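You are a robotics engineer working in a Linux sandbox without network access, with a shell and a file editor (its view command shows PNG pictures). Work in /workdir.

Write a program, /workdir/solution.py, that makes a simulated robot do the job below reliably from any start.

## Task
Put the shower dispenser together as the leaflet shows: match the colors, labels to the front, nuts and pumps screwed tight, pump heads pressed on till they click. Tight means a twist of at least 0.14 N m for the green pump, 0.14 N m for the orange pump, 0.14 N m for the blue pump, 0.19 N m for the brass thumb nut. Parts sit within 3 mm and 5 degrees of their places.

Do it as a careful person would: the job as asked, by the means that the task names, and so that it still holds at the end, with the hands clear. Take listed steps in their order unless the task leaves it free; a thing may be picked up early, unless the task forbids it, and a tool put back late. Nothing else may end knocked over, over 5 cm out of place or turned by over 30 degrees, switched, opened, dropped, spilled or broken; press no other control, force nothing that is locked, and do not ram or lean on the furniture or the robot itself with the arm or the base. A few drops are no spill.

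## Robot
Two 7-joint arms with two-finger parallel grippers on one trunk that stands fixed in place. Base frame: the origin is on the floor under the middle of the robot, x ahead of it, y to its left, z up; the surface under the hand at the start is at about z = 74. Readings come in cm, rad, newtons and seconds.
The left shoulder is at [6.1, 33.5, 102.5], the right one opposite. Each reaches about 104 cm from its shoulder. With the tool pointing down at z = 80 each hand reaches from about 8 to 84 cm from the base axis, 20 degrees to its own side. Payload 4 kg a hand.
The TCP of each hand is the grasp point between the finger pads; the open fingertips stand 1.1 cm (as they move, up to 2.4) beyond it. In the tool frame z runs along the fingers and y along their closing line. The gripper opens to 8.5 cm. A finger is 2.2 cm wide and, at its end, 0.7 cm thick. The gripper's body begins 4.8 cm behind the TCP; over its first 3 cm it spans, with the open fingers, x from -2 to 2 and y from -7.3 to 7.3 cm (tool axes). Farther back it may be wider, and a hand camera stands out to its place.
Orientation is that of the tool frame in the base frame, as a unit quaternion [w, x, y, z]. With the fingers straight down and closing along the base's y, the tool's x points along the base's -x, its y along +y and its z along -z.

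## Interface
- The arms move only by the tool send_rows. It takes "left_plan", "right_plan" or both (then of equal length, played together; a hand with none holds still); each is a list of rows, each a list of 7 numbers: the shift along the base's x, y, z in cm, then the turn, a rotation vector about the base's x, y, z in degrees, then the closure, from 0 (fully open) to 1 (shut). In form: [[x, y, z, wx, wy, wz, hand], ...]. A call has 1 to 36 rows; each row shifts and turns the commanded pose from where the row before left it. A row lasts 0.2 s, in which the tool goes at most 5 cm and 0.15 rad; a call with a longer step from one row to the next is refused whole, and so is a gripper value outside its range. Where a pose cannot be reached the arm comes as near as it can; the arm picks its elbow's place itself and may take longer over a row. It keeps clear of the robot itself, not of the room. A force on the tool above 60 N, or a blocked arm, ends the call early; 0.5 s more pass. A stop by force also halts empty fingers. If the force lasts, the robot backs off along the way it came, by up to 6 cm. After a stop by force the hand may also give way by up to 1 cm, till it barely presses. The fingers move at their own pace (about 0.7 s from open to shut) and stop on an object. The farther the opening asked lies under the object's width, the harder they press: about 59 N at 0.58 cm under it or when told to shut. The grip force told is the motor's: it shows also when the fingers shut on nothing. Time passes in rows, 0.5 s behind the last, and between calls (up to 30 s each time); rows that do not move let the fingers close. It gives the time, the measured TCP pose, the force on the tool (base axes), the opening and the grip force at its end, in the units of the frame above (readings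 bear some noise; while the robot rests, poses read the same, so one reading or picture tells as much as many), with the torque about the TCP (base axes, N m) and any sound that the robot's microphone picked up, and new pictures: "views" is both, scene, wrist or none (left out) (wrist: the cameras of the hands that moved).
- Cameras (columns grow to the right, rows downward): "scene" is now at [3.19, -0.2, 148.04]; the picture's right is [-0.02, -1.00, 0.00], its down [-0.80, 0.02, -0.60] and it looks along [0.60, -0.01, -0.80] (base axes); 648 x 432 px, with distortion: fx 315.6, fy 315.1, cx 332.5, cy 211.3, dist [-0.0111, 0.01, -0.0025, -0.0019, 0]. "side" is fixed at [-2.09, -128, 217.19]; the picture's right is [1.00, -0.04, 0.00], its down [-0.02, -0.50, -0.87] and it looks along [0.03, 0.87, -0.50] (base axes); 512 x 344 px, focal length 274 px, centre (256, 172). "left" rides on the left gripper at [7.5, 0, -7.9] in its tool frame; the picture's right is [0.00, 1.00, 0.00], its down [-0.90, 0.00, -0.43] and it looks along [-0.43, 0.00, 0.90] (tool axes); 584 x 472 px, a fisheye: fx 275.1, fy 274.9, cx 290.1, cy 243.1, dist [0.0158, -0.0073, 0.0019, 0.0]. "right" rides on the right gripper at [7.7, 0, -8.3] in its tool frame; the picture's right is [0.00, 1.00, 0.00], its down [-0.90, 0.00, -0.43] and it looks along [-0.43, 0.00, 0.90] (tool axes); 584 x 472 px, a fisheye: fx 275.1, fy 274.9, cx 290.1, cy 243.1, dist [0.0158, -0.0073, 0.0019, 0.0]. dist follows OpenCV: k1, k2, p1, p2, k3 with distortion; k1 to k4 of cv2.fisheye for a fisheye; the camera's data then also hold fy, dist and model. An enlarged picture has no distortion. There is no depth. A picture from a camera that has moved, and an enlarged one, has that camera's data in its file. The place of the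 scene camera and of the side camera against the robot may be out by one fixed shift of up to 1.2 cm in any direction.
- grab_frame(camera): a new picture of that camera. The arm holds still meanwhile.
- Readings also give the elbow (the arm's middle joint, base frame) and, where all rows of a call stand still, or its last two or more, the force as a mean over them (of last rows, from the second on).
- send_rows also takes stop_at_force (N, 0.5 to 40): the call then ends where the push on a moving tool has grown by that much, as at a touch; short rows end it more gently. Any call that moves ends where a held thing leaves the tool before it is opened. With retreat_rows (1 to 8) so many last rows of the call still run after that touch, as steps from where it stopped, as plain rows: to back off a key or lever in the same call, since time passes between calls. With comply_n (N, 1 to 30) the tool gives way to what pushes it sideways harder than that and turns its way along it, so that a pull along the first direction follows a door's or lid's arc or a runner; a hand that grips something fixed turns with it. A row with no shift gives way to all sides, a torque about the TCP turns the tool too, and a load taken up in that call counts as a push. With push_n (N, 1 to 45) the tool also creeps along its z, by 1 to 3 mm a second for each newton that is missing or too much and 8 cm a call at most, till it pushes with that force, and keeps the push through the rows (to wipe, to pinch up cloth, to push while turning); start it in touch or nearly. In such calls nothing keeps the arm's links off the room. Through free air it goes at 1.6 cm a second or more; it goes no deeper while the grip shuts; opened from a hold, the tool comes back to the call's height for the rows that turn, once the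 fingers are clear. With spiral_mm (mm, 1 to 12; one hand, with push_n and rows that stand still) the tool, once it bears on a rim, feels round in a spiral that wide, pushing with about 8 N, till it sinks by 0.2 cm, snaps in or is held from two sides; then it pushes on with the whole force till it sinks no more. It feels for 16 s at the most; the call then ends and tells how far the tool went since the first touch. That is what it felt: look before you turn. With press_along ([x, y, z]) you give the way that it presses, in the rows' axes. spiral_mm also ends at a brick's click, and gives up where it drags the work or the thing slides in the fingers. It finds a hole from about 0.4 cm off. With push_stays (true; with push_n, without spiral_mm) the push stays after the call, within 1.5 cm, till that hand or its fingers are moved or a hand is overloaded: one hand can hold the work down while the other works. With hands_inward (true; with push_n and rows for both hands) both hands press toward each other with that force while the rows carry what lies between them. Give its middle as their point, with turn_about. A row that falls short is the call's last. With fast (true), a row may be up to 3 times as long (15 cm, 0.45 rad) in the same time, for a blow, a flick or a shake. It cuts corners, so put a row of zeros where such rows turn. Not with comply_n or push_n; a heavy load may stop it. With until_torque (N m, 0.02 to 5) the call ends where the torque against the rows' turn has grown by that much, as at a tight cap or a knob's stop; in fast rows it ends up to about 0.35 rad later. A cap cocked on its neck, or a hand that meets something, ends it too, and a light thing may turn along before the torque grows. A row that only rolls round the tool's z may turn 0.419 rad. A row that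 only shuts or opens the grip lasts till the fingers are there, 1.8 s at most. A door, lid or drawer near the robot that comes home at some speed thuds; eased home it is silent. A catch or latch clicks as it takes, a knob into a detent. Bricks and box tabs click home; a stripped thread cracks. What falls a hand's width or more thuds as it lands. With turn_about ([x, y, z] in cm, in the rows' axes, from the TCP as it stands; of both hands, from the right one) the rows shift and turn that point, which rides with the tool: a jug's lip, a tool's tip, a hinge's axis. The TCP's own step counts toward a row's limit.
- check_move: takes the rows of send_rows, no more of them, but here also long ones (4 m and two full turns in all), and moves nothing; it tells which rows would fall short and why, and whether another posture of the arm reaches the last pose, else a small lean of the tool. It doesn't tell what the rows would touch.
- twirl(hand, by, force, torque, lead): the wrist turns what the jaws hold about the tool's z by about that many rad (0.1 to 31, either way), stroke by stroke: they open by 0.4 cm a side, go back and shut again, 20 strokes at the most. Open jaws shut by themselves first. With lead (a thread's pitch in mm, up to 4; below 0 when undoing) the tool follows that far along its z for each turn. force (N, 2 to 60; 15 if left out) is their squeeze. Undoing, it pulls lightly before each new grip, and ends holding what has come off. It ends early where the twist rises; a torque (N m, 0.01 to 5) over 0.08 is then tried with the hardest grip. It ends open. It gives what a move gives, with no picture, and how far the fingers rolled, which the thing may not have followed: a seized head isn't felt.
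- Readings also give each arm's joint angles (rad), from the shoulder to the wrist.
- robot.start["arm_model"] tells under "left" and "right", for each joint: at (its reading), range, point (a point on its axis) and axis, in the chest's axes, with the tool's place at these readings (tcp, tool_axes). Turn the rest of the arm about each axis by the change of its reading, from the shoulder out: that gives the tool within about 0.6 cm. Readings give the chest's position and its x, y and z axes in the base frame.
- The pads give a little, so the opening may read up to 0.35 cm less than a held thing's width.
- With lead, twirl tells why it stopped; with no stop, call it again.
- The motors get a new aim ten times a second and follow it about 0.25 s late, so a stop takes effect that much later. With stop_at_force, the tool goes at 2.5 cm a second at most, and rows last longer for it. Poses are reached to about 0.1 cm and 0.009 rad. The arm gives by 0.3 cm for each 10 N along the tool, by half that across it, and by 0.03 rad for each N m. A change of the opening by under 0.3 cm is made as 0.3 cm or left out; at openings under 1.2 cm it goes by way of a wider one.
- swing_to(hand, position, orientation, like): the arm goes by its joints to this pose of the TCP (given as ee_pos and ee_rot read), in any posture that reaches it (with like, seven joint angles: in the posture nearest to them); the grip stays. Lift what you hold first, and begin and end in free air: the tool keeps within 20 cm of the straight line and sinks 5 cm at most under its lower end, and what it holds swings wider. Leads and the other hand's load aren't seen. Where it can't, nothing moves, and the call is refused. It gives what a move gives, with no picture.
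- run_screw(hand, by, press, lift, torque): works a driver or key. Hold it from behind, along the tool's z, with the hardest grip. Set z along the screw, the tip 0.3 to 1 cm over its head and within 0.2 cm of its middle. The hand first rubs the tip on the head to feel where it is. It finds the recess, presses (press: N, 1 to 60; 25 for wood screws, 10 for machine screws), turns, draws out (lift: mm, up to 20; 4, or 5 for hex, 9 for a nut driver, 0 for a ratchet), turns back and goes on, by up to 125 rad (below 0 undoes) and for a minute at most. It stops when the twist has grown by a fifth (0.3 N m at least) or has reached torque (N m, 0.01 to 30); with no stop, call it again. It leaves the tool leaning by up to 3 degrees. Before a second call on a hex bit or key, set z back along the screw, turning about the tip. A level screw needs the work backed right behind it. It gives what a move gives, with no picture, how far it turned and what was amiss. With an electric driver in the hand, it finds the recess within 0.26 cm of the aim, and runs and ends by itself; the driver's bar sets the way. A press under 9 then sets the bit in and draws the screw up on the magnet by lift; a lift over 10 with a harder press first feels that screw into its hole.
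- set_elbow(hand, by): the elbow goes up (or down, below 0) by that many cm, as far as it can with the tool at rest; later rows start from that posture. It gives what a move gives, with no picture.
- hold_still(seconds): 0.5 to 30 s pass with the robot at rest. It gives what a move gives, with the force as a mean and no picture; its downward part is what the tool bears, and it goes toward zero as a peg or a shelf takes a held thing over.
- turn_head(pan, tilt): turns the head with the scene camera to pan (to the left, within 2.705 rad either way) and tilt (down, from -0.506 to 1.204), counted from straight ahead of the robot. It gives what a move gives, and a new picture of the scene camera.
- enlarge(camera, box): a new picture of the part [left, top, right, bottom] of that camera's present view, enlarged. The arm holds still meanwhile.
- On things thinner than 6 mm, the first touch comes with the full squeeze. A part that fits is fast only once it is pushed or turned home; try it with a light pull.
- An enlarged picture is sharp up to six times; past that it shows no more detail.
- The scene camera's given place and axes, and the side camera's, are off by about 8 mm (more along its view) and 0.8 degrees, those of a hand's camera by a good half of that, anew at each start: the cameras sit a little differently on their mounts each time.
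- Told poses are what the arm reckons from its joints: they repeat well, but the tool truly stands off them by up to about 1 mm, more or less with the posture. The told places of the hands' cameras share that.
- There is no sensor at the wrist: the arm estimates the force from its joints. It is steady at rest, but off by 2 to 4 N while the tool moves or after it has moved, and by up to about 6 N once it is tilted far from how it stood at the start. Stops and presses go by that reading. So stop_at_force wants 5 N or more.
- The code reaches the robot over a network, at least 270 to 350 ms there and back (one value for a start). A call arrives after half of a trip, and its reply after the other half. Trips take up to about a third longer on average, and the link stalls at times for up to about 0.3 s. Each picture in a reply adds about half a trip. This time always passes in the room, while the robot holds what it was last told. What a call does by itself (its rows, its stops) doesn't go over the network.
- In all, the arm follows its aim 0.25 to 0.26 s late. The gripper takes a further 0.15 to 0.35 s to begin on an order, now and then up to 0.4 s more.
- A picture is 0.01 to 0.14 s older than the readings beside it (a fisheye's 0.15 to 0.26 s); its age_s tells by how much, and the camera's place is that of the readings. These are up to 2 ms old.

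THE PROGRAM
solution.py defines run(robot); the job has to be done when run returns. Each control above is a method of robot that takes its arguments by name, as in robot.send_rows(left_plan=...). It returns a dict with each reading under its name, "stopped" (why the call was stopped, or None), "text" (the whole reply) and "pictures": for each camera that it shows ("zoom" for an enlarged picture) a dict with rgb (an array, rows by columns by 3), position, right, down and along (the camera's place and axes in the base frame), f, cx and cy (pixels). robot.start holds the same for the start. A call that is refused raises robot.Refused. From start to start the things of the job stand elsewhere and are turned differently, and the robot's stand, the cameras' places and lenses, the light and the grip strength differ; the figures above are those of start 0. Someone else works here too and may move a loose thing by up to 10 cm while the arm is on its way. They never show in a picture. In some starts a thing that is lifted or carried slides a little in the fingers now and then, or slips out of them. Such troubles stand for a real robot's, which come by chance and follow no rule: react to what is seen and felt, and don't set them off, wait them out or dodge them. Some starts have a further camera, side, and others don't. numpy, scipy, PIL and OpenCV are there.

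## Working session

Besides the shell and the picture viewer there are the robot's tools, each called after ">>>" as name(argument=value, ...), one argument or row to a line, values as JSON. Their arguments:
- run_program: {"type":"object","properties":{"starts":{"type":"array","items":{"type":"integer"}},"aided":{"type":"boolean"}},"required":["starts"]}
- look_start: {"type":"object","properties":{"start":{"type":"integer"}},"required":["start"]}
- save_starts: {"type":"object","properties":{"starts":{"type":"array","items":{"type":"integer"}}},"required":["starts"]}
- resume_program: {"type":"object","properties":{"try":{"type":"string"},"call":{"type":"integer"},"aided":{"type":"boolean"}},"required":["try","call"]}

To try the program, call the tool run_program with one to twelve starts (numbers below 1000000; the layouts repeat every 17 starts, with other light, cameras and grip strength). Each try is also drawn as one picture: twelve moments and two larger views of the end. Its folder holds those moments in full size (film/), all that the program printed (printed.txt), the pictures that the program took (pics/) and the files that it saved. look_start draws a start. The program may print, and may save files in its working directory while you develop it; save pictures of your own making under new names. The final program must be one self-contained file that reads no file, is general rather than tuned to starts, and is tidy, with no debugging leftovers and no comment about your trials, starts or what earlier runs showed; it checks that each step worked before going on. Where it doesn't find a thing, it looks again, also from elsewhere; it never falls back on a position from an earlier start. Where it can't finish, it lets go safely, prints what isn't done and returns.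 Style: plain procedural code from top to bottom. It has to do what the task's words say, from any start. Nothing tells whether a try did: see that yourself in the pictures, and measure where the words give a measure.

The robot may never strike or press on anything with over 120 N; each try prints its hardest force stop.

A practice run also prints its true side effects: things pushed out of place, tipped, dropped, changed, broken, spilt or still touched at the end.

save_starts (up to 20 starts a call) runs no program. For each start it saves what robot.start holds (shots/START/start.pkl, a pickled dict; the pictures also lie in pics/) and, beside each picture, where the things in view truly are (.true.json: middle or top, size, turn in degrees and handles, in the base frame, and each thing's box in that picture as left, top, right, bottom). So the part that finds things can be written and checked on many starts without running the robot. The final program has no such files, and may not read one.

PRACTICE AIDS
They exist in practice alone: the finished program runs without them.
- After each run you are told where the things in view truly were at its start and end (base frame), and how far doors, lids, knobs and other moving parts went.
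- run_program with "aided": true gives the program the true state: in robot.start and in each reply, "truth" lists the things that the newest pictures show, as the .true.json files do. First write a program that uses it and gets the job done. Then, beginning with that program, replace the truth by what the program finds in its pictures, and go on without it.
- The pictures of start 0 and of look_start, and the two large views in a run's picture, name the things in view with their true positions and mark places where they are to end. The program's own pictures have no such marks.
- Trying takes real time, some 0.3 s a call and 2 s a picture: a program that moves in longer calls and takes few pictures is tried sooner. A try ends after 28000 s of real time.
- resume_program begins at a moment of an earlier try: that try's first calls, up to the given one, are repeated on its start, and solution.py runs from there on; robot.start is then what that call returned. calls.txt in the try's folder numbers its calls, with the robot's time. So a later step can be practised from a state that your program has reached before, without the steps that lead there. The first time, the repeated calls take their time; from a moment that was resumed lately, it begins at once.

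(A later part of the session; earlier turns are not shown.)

```bash
cd /workdir && ls && wc -l src/* && cat build.sh && cat src/60_task.py
```

```text
__pycache__
aid.py
askew.py
ba.py
build.sh
cal.pkl
cal2.pkl
chaos.py
chaos2.py
ckeys.py
collect.py
d0_left.npy
d0_right.npy
d1.py
d1_right.npy
d2.py
d3.py
d4.py
d5.py
d6.py
d7.py
d8.py
d9.py
dev.py
draghook.py
f2.py
f3.py
fake.py
final_a.py
g.pkl
geo.py
hooks.py
keep
lib0.py
log004.pkl
m1.py
m2.py
m3.py
m4.py
m5.py
m6.py
m7.py
m8.py
maps.py
mkplans.py
mont.py
noscrew.py
o1.txt
o2.txt
pics
plans.py
q1.py
q2.py
q3.py
q4.py
q5.py
q6.py
q7.py
q8.py
q9.py
r1.py
r2.py
r3.py
r4.py
r5.py
resume.py
runs
shots
sl.py
solution.py
src
src_015
src_017
src_019
src_old
start0
stopafter.py
t1.py
t2.py
t3.py
t4.py
t5.py
t6.py
tm016.pkl
truthmount.pkl
twist.py
  182 src/10_base.py
  169 src/20_motion.py
   48 src/25_parts.py
   93 src/30_fit.py
   59 src/35_camera.py
  103 src/40_find.py
  412 src/50_world.py
  505 src/60_task.py
 1571 total
#!/bin/bash
cd /workdir; cat src/[1-6]*.py "$@" > solution.py; python3 -m py_compile solution.py && wc -l solution.py


# ---------------------------------------------------------------- choosing a grip

ANY_YAW = tuple(range(0, 360, 15))
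HANDLING = {
    # width of the grip; height of the fingertips on the part; yaws of the tool against the part;
    # turns that leave the part alike; heights over its seat from which it is aimed and at which it enters;
    # and how far off its seat's height it may touch down
    "bottle": dict(width=4.81, tips=7.0, yaws=(0, 180), alike=(0,), aim=14.7, entry=2.0, off=0.8),
    "bar": dict(width=4.4, tips=0.2, yaws=(0, 180), alike=(0, 180), aim=4.5, entry=2.8, off=0.7),
    "nut": dict(width=2.54, tips=0.3, yaws=ANY_YAW, alike=ANY_YAW, aim=3.2, entry=0.5, off=0.28),
    "pump": dict(width=3.2, tips=0.35, yaws=ANY_YAW, alike=ANY_YAW, aim=10.0, entry=0.7, off=0.38),
    "head": dict(width=2.3, tips=0.3, yaws=(75, 105, -75, -105), alike=(0,), aim=3.0, entry=0.35, off=0.22),
}
# Pinches for a fallen part, across its axis and along it: their width, the point of the part
# between the pads, and how far the fingertips reach below that point.
ACROSS = {"bottle": (4.81, (0, 0, 7.5), 1.4), "nut": (2.54, (0, 0, 1.3), 1.4), "pump": (3.2, (0, 0, 1.3), 1.4),
          "head": (4.85, (0, -1.3, 1.35), 1.4)}
ALONG = {"nut": (1.53, (0, 0, 0.77), 0.8), "pump": (1.95, (0, 0, 1.07), -0.9), "head": (1.72, (0, 0, 1.0), 0.8)}
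ROUND_HEAD = (2.3, (0, 0, 1.0), 0.7)
# The point of a part over which the fingertips press to drag it.
BELLIES = {"bottle": (0, 0, 5), "bar": (3.1, 0, 0.45), "nut": (0, 0, 0.9), "pump": (0, 0, 0.9), "head": (0, 0, 1)}
first_seen = []
tried_grips = []
clicks = []


def grip(name, yaw, pitch):
    """The tool's pose in an upright part's frame, for a grip that is turned and pitched by so many degrees."""
    how, tilt = HANDLING[kind(name)], np.radians(pitch)
    tips = pose((how["tips"] + 1.1 * abs(np.sin(tilt))) * UP, yaw) @ pose(turn=(0, tilt, 0))
    return tips @ pose(fingertip(how["width"]) * UP) @ DOWN


def fallen_grip(name, pinch, heading, pitch):
    """The tool's pose in a fallen part's frame, for a pinch that leans toward a heading,
    with its camera on the upper side, or on the lower side if the pitch is negative."""
    width, centre, depth = pinch
    corner = apply(things[name], centre)
    corner[2] = max(corner[2] - depth, extent(name, things[name])[0, 2] + 0.05)
    pads = pose(corner, heading + 180 * (pitch < 0)) @ pose(turn=(0, np.radians(pitch), 0))
    return inverse(things[name]) @ pads @ pose((-np.clip(pitch / 23, -1.1, 1.1), 0, fingertip(width))) @ DOWN


def on_side(name):
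    return 30 < lean_of(things[name]) < 135


def headings(name):
    """The directions toward which a hand may lean to turn a fallen part up by a quarter turn."""
    if on_side(name):
        return [bearing_of(things[name][:3, 2])]
    return bearing_of(things[name][:3, 0]) + np.arange(0, 360, 30 if kind(name) == "nut" else 180)


def free_places(name, turn):
    """Poses for a part, turned as given, on the most open spots of the table near it."""
    spots = np.array(list(product(range(44, 63, 6), range(-36, 37, 6), [TABLE + 1])))
    room = np.min([distance(shape, apply(inverse(place), spots)) for shape, place in scenery(name)], axis=0)
    merit = np.minimum(room, 11) - 0.1 * np.linalg.norm(spots - things[name][:3, 3], axis=1)
    return [pose((x, y, 0), yaw) @ resting(name, turn)
            for (x, y, _), yaw in product(spots[np.argsort(-merit)[:6]], ANY_YAW[::2])]


def seats(name):
    return [seat(name) @ pose(yaw=turn) for turn in HANDLING[kind(name)]["alike"]]


def upright_ways(name):
    """Ways to take an upright part to its seat: each has a grip, its width, the poses it may end in, and a cost."""
    how, ends = HANDLING[kind(name)], seats(name)
    return [dict(hold=grip(name, yaw, pitch), width=how["width"], ends=ends, cost=0.4 * abs(pitch))
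            for yaw, pitch in product(how["yaws"], (0, 8, -8, 16, -16))]


def turning_ways(name):
    """Ways to turn a fallen part up by a quarter turn. A pump, which cannot stand, goes straight to its seat."""
    ways, pinch = [], ACROSS[kind(name)]
    angle = np.radians(lean_of(things[name]) if on_side(name) else 90)
    for heading in headings(name):
        turned = pose(turn=apply(pose(yaw=heading), (0, -angle, 0))) @ things[name]
        ends = seats(name) if kind(name) == "pump" else free_places(name, turned)
        ways += [dict(hold=fallen_grip(name, pinch, heading, pitch), width=pinch[0], ends=ends,
                      cost=0.1 * abs(abs(pitch) - 55))
                 for pitch in (55, 64) + (-28, -36) * (kind(name) != "pump")]
    return ways


def shifting_ways(name):
    """Ways to put a part, as it rests, where there is more room."""
    ends, others = free_places(name, things[name]), scenery(name)
    if kind(name) == "bottle" and not fallen(things[name]):
        return [dict(way, hold=pose(yaw=90) @ way["hold"], ends=ends) for way in upright_ways(name)]
    pinch, heading = ACROSS[kind(name)], headings(name)[0]
    then = fallen_grip(name, pinch, heading, 55)
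    ends.sort(key=lambda end: min(strain(hand, end @ then, opening(pinch[0]), others) for hand in SIDES))
    pinches = [(pinch, turn, 0) for turn in (ANY_YAW[::2] if kind(name) == "nut" and not on_side(name) else (0, 180))]
    second = ALONG.get(kind(name)) if on_side(name) else ROUND_HEAD if kind(name) == "head" else None
    pinches += [(second, turn, 4 if turn % 90 else 3) for turn in (75, 90, 105, 255, 270, 285) if second]
    return [dict(hold=fallen_grip(name, pinch, heading + turn, pitch), width=pinch[0], ends=ends[:8],
                 cost=cost + 0.2 * abs(pitch))
            for (pinch, turn, cost), pitch in product(pinches, (0, 15, -15, 30, -30))]


def choose(name, ways):
    """The way, hand and end pose that are least awkward, with their cost."""
    picks, best = [], {"cost": np.inf}
    for hand, way in product(SIDES, ways):
        tool = things[name] @ way["hold"]
        again = sum(other == hand and np.linalg.norm(difference(tool, before) * [1, 1, 1, 6, 6, 6]) < 3
                    for other, before in tried_grips)
        cost = strain(hand, leaned(hand, tool), opening(way["width"]), scenery(name))
        picks.append(dict(way, hand=hand, cost=way["cost"] + cost + 2 * max(1 - slack(hand, tool), 0) + 5 * again))
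    others = scenery(name, base(name)) if base(name) != "holder" else scenery(name)
    for pick in sorted(picks, key=lambda way: way["cost"]):
        for end in pick["ends"] if pick["cost"] < best["cost"] - 0.3 else ():
            cost = pick["cost"] + strain(pick["hand"], end @ pick["hold"], opening(pick["width"]), others)
            if cost < best["cost"]:
                best = dict(pick, end=end, cost=cost)
    return best


# ---------------------------------------------------------------- taking and placing

AIMS = [[(0, 0), (0.15, 0), (-0.15, 0), (0, 0.15), (0, -0.15)],
        [(0, 0), (0.15, 0.15), (-0.15, -0.15), (0.15, -0.15), (-0.15, 0.15)],
        [(0, 0), (0.3, 0), (-0.3, 0), (0, 0.3), (0, -0.3)]]


def refit(name, view, spread, reach, least):
    """Brings a thing's pose up to date from one close view."""
    place, share = fit_thing(name, things[name], [view], spread, reach)
    if share < least:
        raise Trouble(f"the {name} is not where it should be")
    things[name] = place


def squared(inside, hold):
    """A part's pose in the tool frame once the pads have centred it and set it flat between them."""
    slip = inside @ hold
    swing = Rotation.from_matrix(slip[:3, :3]).as_rotvec() * [0, 1, 0]
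    return pose(slip[:3, 3] * [1, 0, 1], turn=swing) @ inverse(hold)


def take(name, way):
    """Looks at a part from just above, and grips it."""
    hand, hold, width = way["hand"], way["hold"], way["width"]
    hover = extent(name, things[name])[1, 2] - apply(things[name] @ hold, fingertip(width) * UP)[2] + 2.0
    first_seen[:] = [spot for spot in first_seen if np.linalg.norm(spot - things[name][:3, 3]) > 1]
    tried_grips.append((hand, things[name] @ hold))
    state["gap"][hand] = opening(width)
    travel(hand, things[name] @ hold, hover)
    for _ in range(3):
        before = things[name]
        refit(name, look(hand, NEAR), sliding(0.7), 0.7, 0.45 if fallen(things[name]) else 0.55)
        if np.linalg.norm(difference(things[name], before) * [1, 1, 1, 5, 5, 5]) < 0.6:
            break
        move(hand, [leaned(hand, raised(things[name] @ hold, hover))], still=2)
    if move(hand, column(hand, things[name] @ hold, hover, 0), step=1.5, stop_at_force=8):
        raise Trouble(f"the {hand} hand met something beside the {name}")
    if abs(set_gap(hand, 0) - width) > 0.35:
        raise Trouble(f"the {hand} hand did not get the {name}")
    inside = squared(inverse(measured(hand)) @ things[name], hold)
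    state["load"][hand] = {"name": name, "width": width, "inside": inside, "from": things[name]}
    if lies_loose(name):
        draw_out(hand, name)


def release(hand):
    """Opens the fingers and lifts them off the part."""
    load = state["load"].pop(hand)
    things[load["name"]] = measured(hand) @ load["inside"]
    set_gap(hand, opening(load["width"]))
    move(hand, column(hand, measured(hand), 0, 8 if kind(load["name"]) == "bottle" else 5)[1:], step=2.5, still=2)


def put(hand, place):
    """Sets the load down in this pose, by touch."""
    target = place @ inverse(state["load"][hand]["inside"])
    travel(hand, target, 9)
    if not move(hand, column(hand, target, 9, 1.5), step=1.5, still=1, stop_at_force=7):
        move(hand, column(hand, target, 1.5, -1.2), step=0.3, stop_at_force=6)
    release(hand)


def way_out(name, points, merit):
    """Of the level shifts that take these points past everything else, the one that leaves the part best placed."""
    place, others = things[name], scenery(name)
    least, middle = np.minimum(gaps(points, others), 0.5) - 0.25, extent(name, place).mean(axis=0)
    first = bearing_of(place[:3, 2 if on_side(name) else 0])
    shifts = [np.zeros(3)]
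    for turn in ANY_YAW:
        for length in range(1, 25):
            shift = apply(pose(yaw=first + turn), (length, 0, 0))
            if np.any(gaps(points + shift, others) < least):
                break
            shifts.append(shift)

    def worth(shift):
        astray = np.linalg.norm(np.maximum(np.abs((middle + shift)[:2] - [55, 0]) - [12, 38], 0))
        return merit(pose(shift) @ place) - 0.3 * astray - 0.4 * np.linalg.norm(shift)

    return pose(max(shifts, key=worth))


def draw_out(hand, name):
    """Slides a part that was just gripped out from under anything that it could catch on when lifted."""
    load, others = state["load"][hand], scenery(name)

    def headroom(place):
        above = [apply(raised(place, height), body_points(kind(name))) for height in range(3, 15)]
        return min(gaps(np.vstack(above), others).min(), 1.2)

    if headroom(things[name]) < 0.8:
        hand_now = apply(measured(hand), hand_points(load["width"]))
        points = np.vstack([apply(things[name], body_points(kind(name))), hand_now])
        shift = way_out(name, points + 0.3 * UP, lambda place: 20 * headroom(place))
        lifted = raised(measured(hand), 0.3)
        move(hand, [lifted, shift @ lifted], step=1.0, stop_at_force=8)
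        load["from"] = raised(measured(hand), -0.3) @ load["inside"]


def drag(name, way):
    """Slides a part to where it can be taken in this way, with the shut fingertips pressed lightly on it."""
    others, points = scenery(name), apply(things[name], body_points(kind(name)))
    shift = way_out(name, points, lambda place: -strain(way["hand"], place @ way["hold"], opening(way["width"]), others))
    top = (*apply(things[name], BELLIES[kind(name)])[:2], points[:, 2].max())

    def cost(option):
        hand, tool = option
        path = [pose(share * shift[:3, 3]) @ tool for share in (0, 0.25, 0.5, 0.75, 1)]
        return 0.5 * lean_of(tool @ DOWN) + sum(strain(hand, step, 0, others) for step in path)

    tools = [pose(top, yaw) @ pose(turn=(0, np.radians(pitch), 0)) @ pose(fingertip(0) * UP) @ DOWN
             for yaw, pitch in product(ANY_YAW, (0, 12, -12, 24))]
    hand, tool = min(product(SIDES, tools), key=cost)
    state["gap"][hand] = 0
    travel(hand, tool, 2)
    move(hand, column(hand, tool, 2, TABLE - top[2] - 0.3), step=0.3, stop_at_force=6)
    move(hand, [shift @ measured(hand)], step=0.6, push_n=7)
    things[name] = shift @ things[name]
    move(hand, column(hand, measured(hand), 0, 5)[1:], step=2.5)


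def lies_loose(name):
    """Whether a part is neither on its seat nor in the stand."""
    return not on_seat(name) and (kind(name) != "pump" or fallen(things[name]))


def cramped(name, way):
    """Whether the hand has no room to take a loose part in this way."""
    room = clearances([things[name] @ way["hold"]], opening(way["width"]), scenery(name))
    return lies_loose(name) and room.min() < -0.1


def bring_into_open(name, wanted):
    """Carries a part to an open spot; if no grip has room for that, drags it till one has."""
    way = wanted if name == "bar" else choose(name, shifting_ways(name))
    if cramped(name, way) and (kind(name) != "bottle" or fallen(things[name])):
        drag(name, way)
    else:
        take(name, way)
        put(way["hand"], way["end"])


def pick_up(name):
    """Takes a part for its seat, and gives the way chosen; a fallen part is first turned upright."""
    shifted = False
    for _ in range(9):
        untouched = any(np.linalg.norm(spot - things[name][:3, 3]) < 0.7 for spot in first_seen)
        if fallen(things[name]) or not (untouched or on_seat(name)):
            examine(name)
        upright = not fallen(things[name])
        if upright and kind(name) == "bottle":
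            read_label(name)
        way = choose(name, upright_ways(name) if upright else turning_ways(name))
        shifted = cramped(name, way) or (not upright and not shifted and way["cost"] > 12)
        if shifted:
            bring_into_open(name, way)
            continue
        take(name, way)
        if upright or kind(name) == "pump":
            return way
        put(way["hand"], way["end"])
    raise Trouble(f"the {name} does not stay upright")


def measure_load(hand, view):
    """Finds how the load sits between the fingers; it may have slid or swung, or be cocked."""
    load, tool = state["load"][hand], measured(hand)
    name, best = load["name"], 0.0
    for cock, slide, swing in product((0, 2.5, -2.5, 5, -5), (0, 0.5, 1.0), (0, 8, -8)):
        start = tool @ pose((0, 0, slide), turn=np.radians([cock, swing, 0])) @ load["inside"]
        place, share = fit(SHAPES[kind(name)], start, [view], (0.3, 0.07, 0.3, 0.5, 4.0, 0.6), 0.4, scenery(name), tool)
        merit = share - 0.03 * any((cock, slide, swing))
        if merit > best:
            best, things[name] = merit, place
        if best > 0.78:
            break
    if best < 0.45:
        raise Trouble(f"cannot make out the {name} in the {hand} hand")
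    load["inside"] = inverse(tool) @ things[name]


def set_down(hand, name, turn):
    """Brings the load over its seat, aims by sight and lowers it till it touches; tries beside it if it stays high."""
    how, load = HANDLING[kind(name)], state["load"][hand]

    def target(aside=(0, 0)):
        return pose((*aside, 0)) @ seat(name) @ turn @ inverse(load["inside"])

    lookout = (-7.5, 0) if name == "bar" else (0, 0)
    travel(hand, target(lookout), how["aim"])
    state["heard"] = ""
    for aims in AIMS:
        view = look(hand, HELD if kind(name) in ("nut", "head", "pump") and lean_of(target() @ DOWN) < 20 else WIDE)
        measure_load(hand, view)
        refit(base(name), view, sliding(0.3, 1.0), 0.4, 0.4)
        height = how["entry"] + 0.5
        blocked = move(hand, column(hand, target(), how["aim"], height), step=1.5, still=1, stop_at_force=8)
        for aside in aims:
            if not blocked and not move(hand, column(hand, target(aside), height, -1.6), step=0.3, stop_at_force=7):
                raise Trouble(f"the {name} found nothing to rest on")
            height = measured(hand)[2, 3] - target()[2, 3]
            if height < how["off"]:
                return
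            move(hand, [raised(measured(hand), 0.6)], still=1)
            height, blocked = height + 0.6, False
        back = leaned(hand, raised(target(lookout), how["aim"]))
        move(hand, column(hand, target(), height, how["aim"]) + [back], still=2)
    raise Trouble(f"the {name} does not go in")


def height_over_home(name):
    return things[name][2, 3] - seat(name)[2, 3] + HOME[kind(name)]


def askew(place):
    return wrap(yaw_of(place) - yaw_of(things["holder"]))


def on_seat(name):
    miss = difference(things[name], seat(name))
    return np.linalg.norm(miss[:2]) < 0.4 and miss[2] < 0.6 and lean_of(things[name]) < 10


def look_at_seated(hand, name):
    """Finds a part on its seat, and tells whether it is all the way down."""
    refit(name, look(hand, WIDE if name == "bar" else NEAR), (0.15, 0.15, 0.5, 0.5, 0.5, 6), 0.4, 0.5)
    if not on_seat(name):
        raise Trouble(f"the {name} sits beside its place")
    return name in clicks or height_over_home(name) < 0.3


# ---------------------------------------------------------------- pump heads

def press_on(hand, name):
    """Presses the held head straight down, harder step by step till it clicks, and takes the force off again."""
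    start, sent = measured(hand), np.zeros(6)
    for goal in (12, 21, 29, 36, 42, 47, 51, 53, 53):
        drift, push = difference(measured(hand), start), reading(hand, "ft_force")[2]
        if "snap" in state["heard"] or push > 50 or drift[2] < -HOME["head"] - 0.5:
            break
        step = -0.7 * drift
        step[2] = -np.clip((goal - push) / 16, 0.1, 0.8)
        send(hand, [step / 2, step / 2, 0 * step])
        sent += step
    send(hand, 3 * [(difference(measured(hand), start) * [0, 0, 1, 0, 0, 0] - sent) / 3])
    if "snap" in state["heard"]:
        clicks.append(name)


def clicked(name):
    """Whether a head on its stem is, seen from close by, all the way down."""
    way = choose(name, upright_ways(name))
    state["gap"][way["hand"]] = opening(way["width"])
    travel(way["hand"], things[name] @ way["hold"], 5)
    return look_at_seated(way["hand"], name)


def turn_to_front(name):
    """Swivels a head on its stem till its spout is seen to point to the front."""
    for allowed in (2.5, 3.0, 3.5):
        if abs(askew(things[name])) < allowed:
            return
        way = choose(name, upright_ways(name))
        take(name, way)
        hand, axis = way["hand"], things[name][:3, 3]
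        angle = askew(measured(hand) @ state["load"][hand]["inside"])
        turns = np.linspace(0, -angle, int(abs(angle) / 5) + 2)[1:]
        move(hand, [pose(axis, turn) @ pose(-axis) @ measured(hand) for turn in turns], still=2)
        release(hand)
        look_at_seated(hand, name)


# ---------------------------------------------------------------- screwing

THREADS = {"nut": dict(pitch=1.0, twist=0.19), "pump": dict(pitch=3.2, twist=0.14)}


def straight_over(name, yaw):
    """The tool straight over a nut or pump, at its gripping height."""
    return pose(things[name][:3, 3] + 0.1 * UP, yaw) @ grip(name, 0, 0)


def twirl(hand, name, spare):
    """Screws a nut or pump on. Gives how far the fingers rolled (rad) till the twist rose to that
    asked for and this much more, or infinity if it did not."""
    thread, top = THREADS[kind(name)], measured(hand)[2, 3]
    reply = call("twirl", hand=hand, by=31, force=15, torque=thread["twist"] + spare, lead=thread["pitch"])
    things[name] = raised(things[name], measured(hand)[2, 3] - top)
    return abs(reply["fingers rolled"]) if "rose to the torque" in str(reply["stopped"]) else np.inf


def screw_tight(name):
    """Screws till the part is seen to be down and has twice borne the twist without turning in between."""
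    gap, hover = opening(HANDLING[kind(name)]["width"]), SHAPES[kind(name)]["high"][2] + 1.5
    others = scenery(name, base(name))

    def cost(way):
        tool = straight_over(name, way[1])
        return strain(way[0], tool, gap, others) - 0.3 * min(slack(way[0], tool), 4)

    hand, yaw = min(product(SIDES, ANY_YAW), key=cost)
    state["gap"][hand], tight = gap, False
    for spare in (0.07, 0.07, 0.07, 0.07, 0.05, 0.05, 0.03, 0.03, 0.03):
        travel(hand, straight_over(name, yaw), hover)
        if look_at_seated(hand, name) and tight:
            return
        if move(hand, column(hand, straight_over(name, yaw), hover, 0), step=1.5, stop_at_force=8):
            raise Trouble(f"the {hand} hand met something beside the {name}")
        tight = twirl(hand, name, spare) < np.inf and twirl(hand, name, spare) < 0.4
    raise Trouble(f"the {name} does not get tight")


# ---------------------------------------------------------------- the job

def place_on_seat(name):
    way = pick_up(name)
    hand = way["hand"]
    set_down(hand, name, inverse(seat(name)) @ way["end"])
    if kind(name) == "head":
        press_on(hand, name)
    release(hand)
    if kind(name) not in THREADS and not look_at_seated(hand, name):
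        raise Trouble(f"the {name} stands too high")


def install(name):
    """Does one step of the leaflet; a nut, pump or head that is on its seat already stays there."""
    seated = on_seat(name) and (kind(name) in THREADS or (kind(name) == "head" and clicked(name)))
    if not seated:
        place_on_seat(name)
    if kind(name) in THREADS:
        screw_tight(name)
    if kind(name) == "bottle":
        check_label(name)
    if kind(name) == "head":
        turn_to_front(name)
    if kind(name) in ("bottle", "head") and abs(askew(things[name])) > 4.5:
        raise Trouble(f"the {name} does not face the front")


def let_go():
    """Leaves a load on its seat or puts it back where it came from, and gets the hands out of the way."""
    for hand in sorted(SIDES, key=lambda h: measured(h)[2, 3]):
        load = state["load"].get(hand)
        if load:
            things[load["name"]] = measured(hand) @ load["inside"]
            if on_seat(load["name"]):
                release(hand)
            else:
                put(hand, load["from"])
        elif reading(hand, "finger_gap") < 6:
            set_gap(hand, reading(hand, "finger_gap") + 1.4)
        park(hand)


def run(robot):
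    state.update(robot=robot, readings=robot.start, gap=dict.fromkeys(SIDES, OPENING))
    fresh, troubles = False, 0
    while len(built) < len(PARTS) and troubles < 6:
        name = PARTS[len(built)]
        try:
            if not fresh:
                let_go()
                survey()
            if not pockets:
                first_seen[:] = [things[part][:3, 3] for part in PARTS]
                read_tags()
            install(name)
            built.append(name)
            tried_grips.clear()
            fresh, troubles = True, 0
        except Trouble as trouble:
            print(f"Trouble: {trouble}.")
            fresh, troubles = False, troubles + (3 if isinstance(trouble, Lost) else 1)
    for _ in range(3):
        try:
            let_go()
            break
        except Trouble as trouble:
            print(f"Trouble: {trouble}.")
    print("Not done: " + ", ".join(PARTS[len(built):]) if len(built) < len(PARTS) else "The dispenser is together.")
```

```bash
cd /workdir && cat src/10_base.py src/20_motion.py src/25_parts.py
```

```text
"""Puts the shower dispenser together in the leaflet's order: bottles, lock bar, thumb nuts, pumps, pump heads.

Things are found by fitting models of their edges to the hand cameras' pictures. Each part is aimed by sight,
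set down by touch and checked; after any trouble the table is surveyed anew and the step is done again.
"""
from functools import cache
from itertools import permutations, product

import cv2
import numpy as np
from scipy.spatial import cKDTree
from scipy.spatial.transform import Rotation

UP = np.array([0.0, 0.0, 1.0])


# ---------------------------------------------------------------- poses (4 x 4 matrices, cm)

def pose(position=(0, 0, 0), yaw=0.0, turn=None):
    """A pose from a position and either a yaw in degrees or a rotation vector."""
    m = np.eye(4)
    m[:3, :3] = Rotation.from_rotvec(np.radians(yaw) * UP if turn is None else turn).as_matrix()
    m[:3, 3] = position
    return m


def apply(m, points):
    return np.asarray(points, float) @ m[:3, :3].T + m[:3, 3]


def inverse(m):
    return np.linalg.inv(m)


def nudge(m, step):
    """The pose shifted by step[:3] and turned about its own origin by step[3:], in outer axes."""
    out = pose(m[:3, 3] + step[:3], turn=step[3:])
    out[:3, :3] = out[:3, :3] @ m[:3, :3]
    return out


def raised(m, height):
    return pose(height * UP) @ m


def difference(a, b):
    """The step that takes pose b to pose a."""
    return np.r_[a[:3, 3] - b[:3, 3], Rotation.from_matrix(a[:3, :3] @ b[:3, :3].T).as_rotvec()]


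def yaw_of(m):
    return np.degrees(np.arctan2(m[1, 0] - m[0, 1], m[0, 0] + m[1, 1]))


def lean_of(m):
    return np.degrees(np.arccos(np.clip(m[2, 2], -1, 1)))


def bearing_of(v):
    return np.degrees(np.arctan2(v[1], v[0]))


def wrap(degrees, period=360.0):
    return (degrees + period / 2) % period - period / 2


def unit(v):
    return v / np.maximum(np.linalg.norm(v, axis=-1, keepdims=True), 1e-9)


# ---------------------------------------------------------------- shapes

def prism(z0, z1, hx, hy=None, corner=None, at=(0, 0), frame=None, edges="tbs"):
    """An upright prism on a rounded rectangle; with hx alone, a cylinder.
    edges names those that show: t top, b bottom, s sides, r a rounded top that shows only as an outline."""
    hy, corner = (hx, hx) if hy is None else (hy, corner or 0.0)
    place = (np.eye(4) if frame is None else frame) @ pose((*at, (z0 + z1) / 2))
    return {"place": place, "back": inverse(place), "half": np.array([hx, hy, (z1 - z0) / 2]),
            "corner": corner, "edges": edges}


def outline(part, step):
    """Points and tangents round a prism's cross-section."""
    r = part["corner"]
    a, b = part["half"][:2] - r
    points, tangents = [], []
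    for k, (sx, sy) in enumerate([(1, 1), (-1, 1), (-1, -1), (1, -1)]):
        if r > 0:
            n = max(int(np.pi / 2 * r / step), 3 if a + b == 0 else 1)
            angle = (k + (np.arange(n) + 0.5) / n) * np.pi / 2
            points.append(np.c_[sx * a + r * np.cos(angle), sy * b + r * np.sin(angle)])
            tangents.append(np.c_[-np.sin(angle), np.cos(angle)])
        run = np.array([-sy, 0.0] if k % 2 == 0 else [0.0, sx])
        length = 2 * (a if k % 2 == 0 else b)
        n = int(np.ceil(length / step))
        if n:
            start = np.array([sx * a, sy * b]) + r * np.array([run[1], -run[0]])
            points.append(start + np.outer((np.arange(n) + 0.5) / n * length, run))
            tangents.append(np.tile(run, (n, 1)))
    return np.pad(np.vstack(points), ((0, 0), (0, 1))), np.pad(np.vstack(tangents), ((0, 0), (0, 1)))


def make_shape(solids, holes=(), step=0.3):
    points, tangents, sharp = [], [], []
    for part in [*solids, *holes]:
        rim, run = outline(part, step)
        for letter, sign in (("t", 1), ("r", 1), ("b", -1)):
            if letter in part["edges"]:
                points.append(apply(part["place"], rim + sign * part["half"] * UP))
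                tangents.append(run @ part["place"][:3, :3].T)
                sharp += len(rim) * [letter != "r"]
    corners = np.vstack([apply(part["place"], part["half"] * list(product((-1, 1), repeat=3))) for part in solids])
    return {"solids": solids, "holes": holes, "step": step, "low": corners.min(axis=0), "high": corners.max(axis=0),
            "points": np.vstack(points), "tangents": np.vstack(tangents), "sharp": np.array(sharp)}


def prism_distance(part, points):
    q = np.abs(apply(part["back"], points)) - part["half"] + [part["corner"], part["corner"], 0]
    x, y, z = q[..., 0], q[..., 1], q[..., 2]
    flat = np.hypot(np.maximum(x, 0), np.maximum(y, 0)) + np.minimum(np.maximum(x, y), 0) - part["corner"]
    return np.hypot(np.maximum(flat, 0), np.maximum(z, 0)) + np.minimum(np.maximum(flat, z), 0)


def distance(shape, points):
    """Signed distance from points (in the shape's frame) to the shape."""
    d = np.min([prism_distance(part, points) for part in shape["solids"]], axis=0)
    for hole in shape["holes"]:
        wider = dict(hole, half=hole["half"] + [0, 0, 0.05])
        d = np.maximum(d, -prism_distance(wider, points))
    return d


def passage(low, high, origins, rays):
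    """How far along the rays they enter and leave a box."""
    near, far = (low - origins) / (rays + 1e-9), (high - origins) / (rays + 1e-9)
    return np.maximum(np.minimum(near, far).max(axis=-1), 0), np.maximum(near, far).min(axis=-1)


def hidden(things, points, eye):
    """Which points are hidden from the eye by any of the things, given as (shape, pose)."""
    out = np.zeros(len(points), bool)
    for shape, place in things:
        starts = apply(inverse(place), points)
        rays = apply(inverse(place), eye) - starts
        for part in shape["solids"]:
            back, half = part["back"], part["half"]
            enter, leave = passage(-half, half, apply(back, starts), rays @ back[:3, :3].T)
            hit = ~out & (enter < np.minimum(leave, 1))
            if hit.any():
                shares = np.linspace(enter[hit], np.minimum(leave[hit], 1), 11, axis=1)[:, 1:-1, None]
                out[hit] = distance(shape, starts[hit, None] + shares * rays[hit, None]).min(axis=1) < -0.015
    return out


def visible_edges(shape, eye):
    """Points and tangents of the edges that an eye (in the shape's frame) sees, and which are outlines."""
    points, tangents = [shape["points"]], [shape["tangents"]]
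    for part in shape["solids"]:
        if "s" not in part["edges"]:
            continue
        ex, ey, _ = apply(part["back"], eye)
        r = part["corner"]
        centres = (part["half"][:2] - r) * np.array([[1, 1], [-1, 1], [-1, -1], [1, -1]])
        away = centres - [ex, ey]
        span = np.linalg.norm(away, axis=1)
        if span.min() < r + 0.2 or (abs(ex) < part["half"][0] and abs(ey) < part["half"][1]):
            continue
        bearing = np.arctan2(away[:, 1], away[:, 0])
        n = max(int(2 * part["half"][2] / shape["step"]), 2)
        heights = ((np.arange(n) + 0.5) / n * 2 - 1) * part["half"][2]
        for side in (1, -1):
            touch = bearing + side * np.arcsin(r / span)
            k = np.argmax(side * wrap(touch - np.arctan2(-ey, -ex), 2 * np.pi))
            spot = centres[k] + side * r * np.array([-np.sin(touch[k]), np.cos(touch[k])])
            points.append(apply(part["place"], np.c_[np.tile(spot, (n, 1)), heights]))
            tangents.append(np.tile(part["place"][:3, 2], (n, 1)))
    points, tangents = np.vstack(points), np.vstack(tangents)
    beyond = points[:, None] - unit(eye - points)[:, None] * np.geomspace(0.08, 1.4, 12)[:, None]
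    outer = distance(shape, beyond).min(axis=1) > -0.005
    sharp = np.pad(shape["sharp"], (0, len(points) - len(shape["sharp"])), constant_values=True)
    keep = (sharp | outer) & ~hidden([(shape, np.eye(4))], points, eye)
    return points[keep], tangents[keep], outer[keep]


# ---------------------------------------------------------------- the arms

SIDES = {"left": 1, "right": -1}
DOWN = np.diag([-1.0, 1.0, -1.0, 1.0])
OPENING = 8.5
POSTURE = [0, 0.4, 0, 1.4, 0, 1.34, 0]
state = {"robot": None, "readings": {}, "gap": {}, "load": {}, "heard": "", "surveys": 0}


class Trouble(Exception):
    """A step did not go as it should."""


class Lost(Trouble):
    """A thing is nowhere to be seen."""


def call(control, **arguments):
    try:
        reply = getattr(state["robot"], control)(**arguments)
    except state["robot"].Refused as refusal:
        raise Trouble(f"{control} was refused: {refusal}") from None
    if "left_ee_pos" in reply:
        state["readings"] = reply
    state["heard"] += str(reply.get("heard", ""))
    return reply


def reading(hand, name):
    return state["readings"][f"{hand}_{name}"]


def tool_pose(position, yaw):
    """The tool pointing straight down; at yaw 0 its camera is on the robot's side."""
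    return pose(position, yaw) @ DOWN


def measured(hand):
    w, x, y, z = reading(hand, "ee_rot")
    return pose(reading(hand, "ee_pos"), turn=Rotation.from_quat([x, y, z, w]).as_rotvec())


def fingertip(gap):
    """How far the fingertips stand beyond the TCP at this opening."""
    return np.sqrt(5.75 ** 2 - (gap / 2 - 0.55) ** 2) - 3.3


def opening(width):
    """How far the fingers open to go round a thing of this width."""
    return 1.2 * width + 0.85


def gripper_boxes(gap):
    """The gripper as boxes (lowest and highest corner) in the tool frame."""
    half, tip = gap / 2, fingertip(gap)
    side = np.array([[[-1.15, half, tip - 3.8], [1.15, half + 0.75, tip + 0.05]],
                     [[-1.2, half + 0.7, tip - 3.8], [1.2, half + 1.45, tip - 0.9]],
                     [[-2.0, half - 0.2, tip - 6.5], [2.0, half + 3.1, tip - 3.8]],
                     [[-2.0, 1.3, -12.0], [2.0, 7.0, tip - 6.0]]])
    mirrored = np.sort(side * [1, -1, 1], axis=1)
    return np.vstack([side, mirrored, [[[-1.0, -4.0, -12.0], [1.0, 4.0, -4.7]]]])


@cache
def hand_points(gap):
    """Points on the surface of the gripper, its camera and the wrist, in the tool frame."""
    beyond = [[[6.4, -1.3, -11], [9.8, 1.3, -7.6]], [[-4.6, -5, -18], [8, 5, -13.5]], [[-5, -5, -36], [5, 5, -18]]]
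    points = []
    for low, high in [*gripper_boxes(gap), *np.array(beyond)]:
        counts = ((high - low) / (1.2 if high[2] > -6 else 2.2)).astype(int) + 2
        grid = np.array(list(product(*map(np.linspace, low, high, counts))))
        points.append(grid[np.any((grid == low) | (grid == high), axis=1)])
    return np.vstack(points)


def shoulder(hand):
    return np.add(state["robot"].start["chest position"], state["robot"].start["arm_model"][hand]["point"][1])


@cache
def limbs(hand):
    """The lengths from shoulder to elbow, to wrist, to TCP."""
    model = state["robot"].start["arm_model"][hand]
    return np.linalg.norm(np.diff([*model["point"][1:6:2], model["tcp"]], axis=0), axis=1)


def to_wrist(hand, m):
    """The way from the shoulder to the wrist for this tool pose."""
    return m[:3, 3] - limbs(hand)[2] * m[:3, 2] - shoulder(hand)


def slack(hand, m):
    """How much farther than to this pose the arm could stretch, in cm."""
    return limbs(hand)[:2].sum() - np.linalg.norm(to_wrist(hand, m))


def wrist_bend(hand, m):
    """With the elbow up, how far the wrist is bent in all, and how far toward the arm's underside (degrees)."""
    (upper, fore, _), way = limbs(hand), to_wrist(hand, m)
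    span, side = np.linalg.norm(way), unit(np.cross(UP, way))
    angle = np.arccos(np.clip((fore ** 2 + span ** 2 - upper ** 2) / (2 * fore * span), -1, 1))
    forearm = Rotation.from_rotvec(angle * side).apply(way / span)
    along, under = np.clip([forearm @ m[:3, 2], np.cross(side, forearm) @ m[:3, 2]], -1, 1)
    return np.degrees([np.arccos(along), np.arcsin(under)])


def leaned(hand, m, depth=2.3):
    """The pose, leaned about a point this far below the TCP as much as the arm needs to reach it."""
    centre = m[:3, 3] - depth * UP
    axis = unit(np.cross(m[:3, 3] - shoulder(hand), UP))
    for angle in np.radians(np.arange(0, 45, 0.5)):
        out = pose(centre, turn=angle * axis) @ pose(-centre) @ m
        if slack(hand, out) >= 1.0:
            break
    return out


def wrist_turn(hand, target):
    """The turn about the vertical to the target that leaves the wrist joint nearest its middle,
    and the joint's angle after it (degrees)."""
    model = state["robot"].start["arm_model"][hand]
    sense = -np.sign(np.dot(model["axis"][6], np.subtract(model["tcp"], model["point"][6])))
    here = measured(hand)
    swing = wrap(bearing_of(to_wrist(hand, target)) - bearing_of(to_wrist(hand, here)))
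    wound = sense * np.degrees(reading(hand, "joint angles")[6]) - swing
    after = wrap(wound + yaw_of(target @ DOWN) - yaw_of(here @ DOWN))
    return after - wound, after


def line(a, b, step, spin=None):
    """The poses, one for each row, from a straight to b; spin is the turn about the vertical on the way."""
    yaws = [yaw_of(m @ DOWN) for m in (a, b)]
    spin = wrap(yaws[1] - yaws[0]) if spin is None else spin
    first, last = (difference(m, tool_pose((0, 0, 0), yaw)) for m, yaw in zip((a, b), yaws))
    way = last - first
    count = int(max(np.linalg.norm(way[:3]) / step, np.hypot(np.radians(spin), np.linalg.norm(way[3:])) / 0.12)) + 1
    return [nudge(tool_pose((0, 0, 0), yaws[0] + spin * t), first + way * t) for t in np.arange(1, count + 1) / count]


def send(hand, steps, **options):
    """Plays steps (cm, rad) at the hand's present opening, and checks that it keeps its load."""
    closure = float(np.clip(1 - state["gap"][hand] / OPENING, 0, 1))
    rows = [[*map(float, step[:3]), *map(float, np.degrees(step[3:])), closure] for step in steps]
    for first in range(0, len(rows), 36):
        reply = call("send_rows", **{f"{hand}_plan": rows[first:first + 36]}, **options)
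        if reply["stopped"]:
            break
    if hand in state["load"] and reading(hand, "finger_gap") < state["load"][hand]["width"] - 0.6:
        raise Trouble(f"the {state['load'].pop(hand)['name']} slipped out of the {hand} hand")
    if reply["stopped"] and "stop_at_force" not in options:
        raise Trouble(reply["stopped"])
    return reply


def move(hand, targets, step=4.5, still=0, **options):
    """Moves through the targets in straight lines. Tells whether a touch ended the move."""
    poses = [measured(hand)]
    for target in targets:
        poses += line(poses[-1], target, step)
    steps = [difference(after, before) for before, after in zip(poses, poses[1:])]
    return bool(send(hand, steps + still * [np.zeros(6)], **options)["stopped"])


def set_gap(hand, gap):
    state["gap"][hand] = gap
    send(hand, [np.zeros(6)])
    return reading(hand, "finger_gap")


# ---------------------------------------------------------------- the parts (origin at the foot, front toward -y)

TABLE = 74.0
COLOURS = ("green", "orange", "blue")
POCKETS = (-6.2, 0.0, 6.2)
STUDS = (-11.2, 11.2)
FLOOR, RIM, POST, STUD = 0.8, 2.8, 11.2, 13.2
BOTTLE_HEIGHT, BAR_HEIGHT, STAND_HEIGHT, STEM = 13.2, 0.9, 10.0, 4.1
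HOME = {"bottle": 0.0, "bar": 0.0, "nut": 0.6, "pump": 0.9, "head": 0.75}
PARTS = ([f"{colour} bottle" for colour in COLOURS] + ["bar", "first nut", "second nut"]
         + [f"{colour} {part}" for part in ("pump", "head") for colour in COLOURS])
ALONG_Y = pose(turn=(np.pi / 2, 0, 0))

SHAPES = {
    "holder": make_shape(
        [prism(0, RIM, 12.77, 3.57)]
        + [prism(RIM, POST, 0.78, at=(x, 0), edges="ts") for x in STUDS]
        + [prism(POST, STUD, 0.29, at=(x, 0), edges="ts") for x in STUDS],
        [prism(FLOOR, RIM, 2.52, 2.52, at=(x, 0), edges="t") for x in POCKETS], step=0.4),
    "bottle": make_shape(
        [prism(0.22, 9.35, 2.4, 2.4, 0.7, edges="rbs"), prism(9.35, 10, 2.01, 2.01, 0.6, edges="t"),
         prism(10, 12, 1.18, edges="s"), prism(12, BOTTLE_HEIGHT, 1.11, edges="ts")],
        [prism(10, BOTTLE_HEIGHT, 0.89, edges="t")]),
    "bar": make_shape(
        [prism(0, BAR_HEIGHT, 12.8, 2.2)],
        [prism(0, BAR_HEIGHT, 1.355, at=(x, 0)) for x in POCKETS]
        + [prism(0, BAR_HEIGHT, 0.33, at=(x, 0), edges="t") for x in STUDS]),
    "nut": make_shape(
        [prism(0, 0.38, 0.68, edges="b"), prism(0.38, 1.48, 1.245, edges="rbs"), prism(1.48, 1.53, 1.207, edges="t")],
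        [prism(0, 1.53, 0.33)], step=0.15),
    "pump": make_shape(
        [prism(0.1, 1.78, 1.593, edges="rbs"), prism(1.78, 2.05, 1.428, edges="t"), prism(2.05, 3.0, 0.79),
         prism(3.0, 3.96, 0.397, edges="rbs"), prism(3.96, 4.15, 0.298, edges="t"),
         prism(-1.55, 0.1, 0.55, edges="s"), prism(-7.65, -1.55, 0.256, edges="bs")], step=0.2),
    "head": make_shape(
        [prism(0.14, 1.72, 1.122, edges="rbs"), prism(1.72, 1.86, 1.045, edges="t"),
         prism(0.9, 2.65, 0.343, at=(0, 1.484), frame=ALONG_Y, edges="s"),
         prism(0, 1.1, 0.343, frame=pose((0, -2.6, 1.484), turn=(np.radians(109), 0, 0)), edges="ts")],
        [prism(0.14, 1.0, 0.42, edges="b")], step=0.15),
    "stand": make_shape(
        [prism(0, 0.9, 8.5, 3.5), prism(9.2, STAND_HEIGHT, 8.5, 2.0)]
        + [prism(0.9, 9.2, 0.45, 2.0, at=(x, 0), edges="s") for x in (-8.05, 8.05)], step=0.5),
    "leaflet": make_shape(
        [prism(0, 29.7, 21, 0.2, frame=pose((0, -9.4, 0), turn=(np.radians(-27), 0, 0))),
         prism(0, 27, 21, 0.2, frame=pose((0, 9.4, 0), turn=(np.radians(11), 0, 0)), edges="")], step=1.0),
}
```

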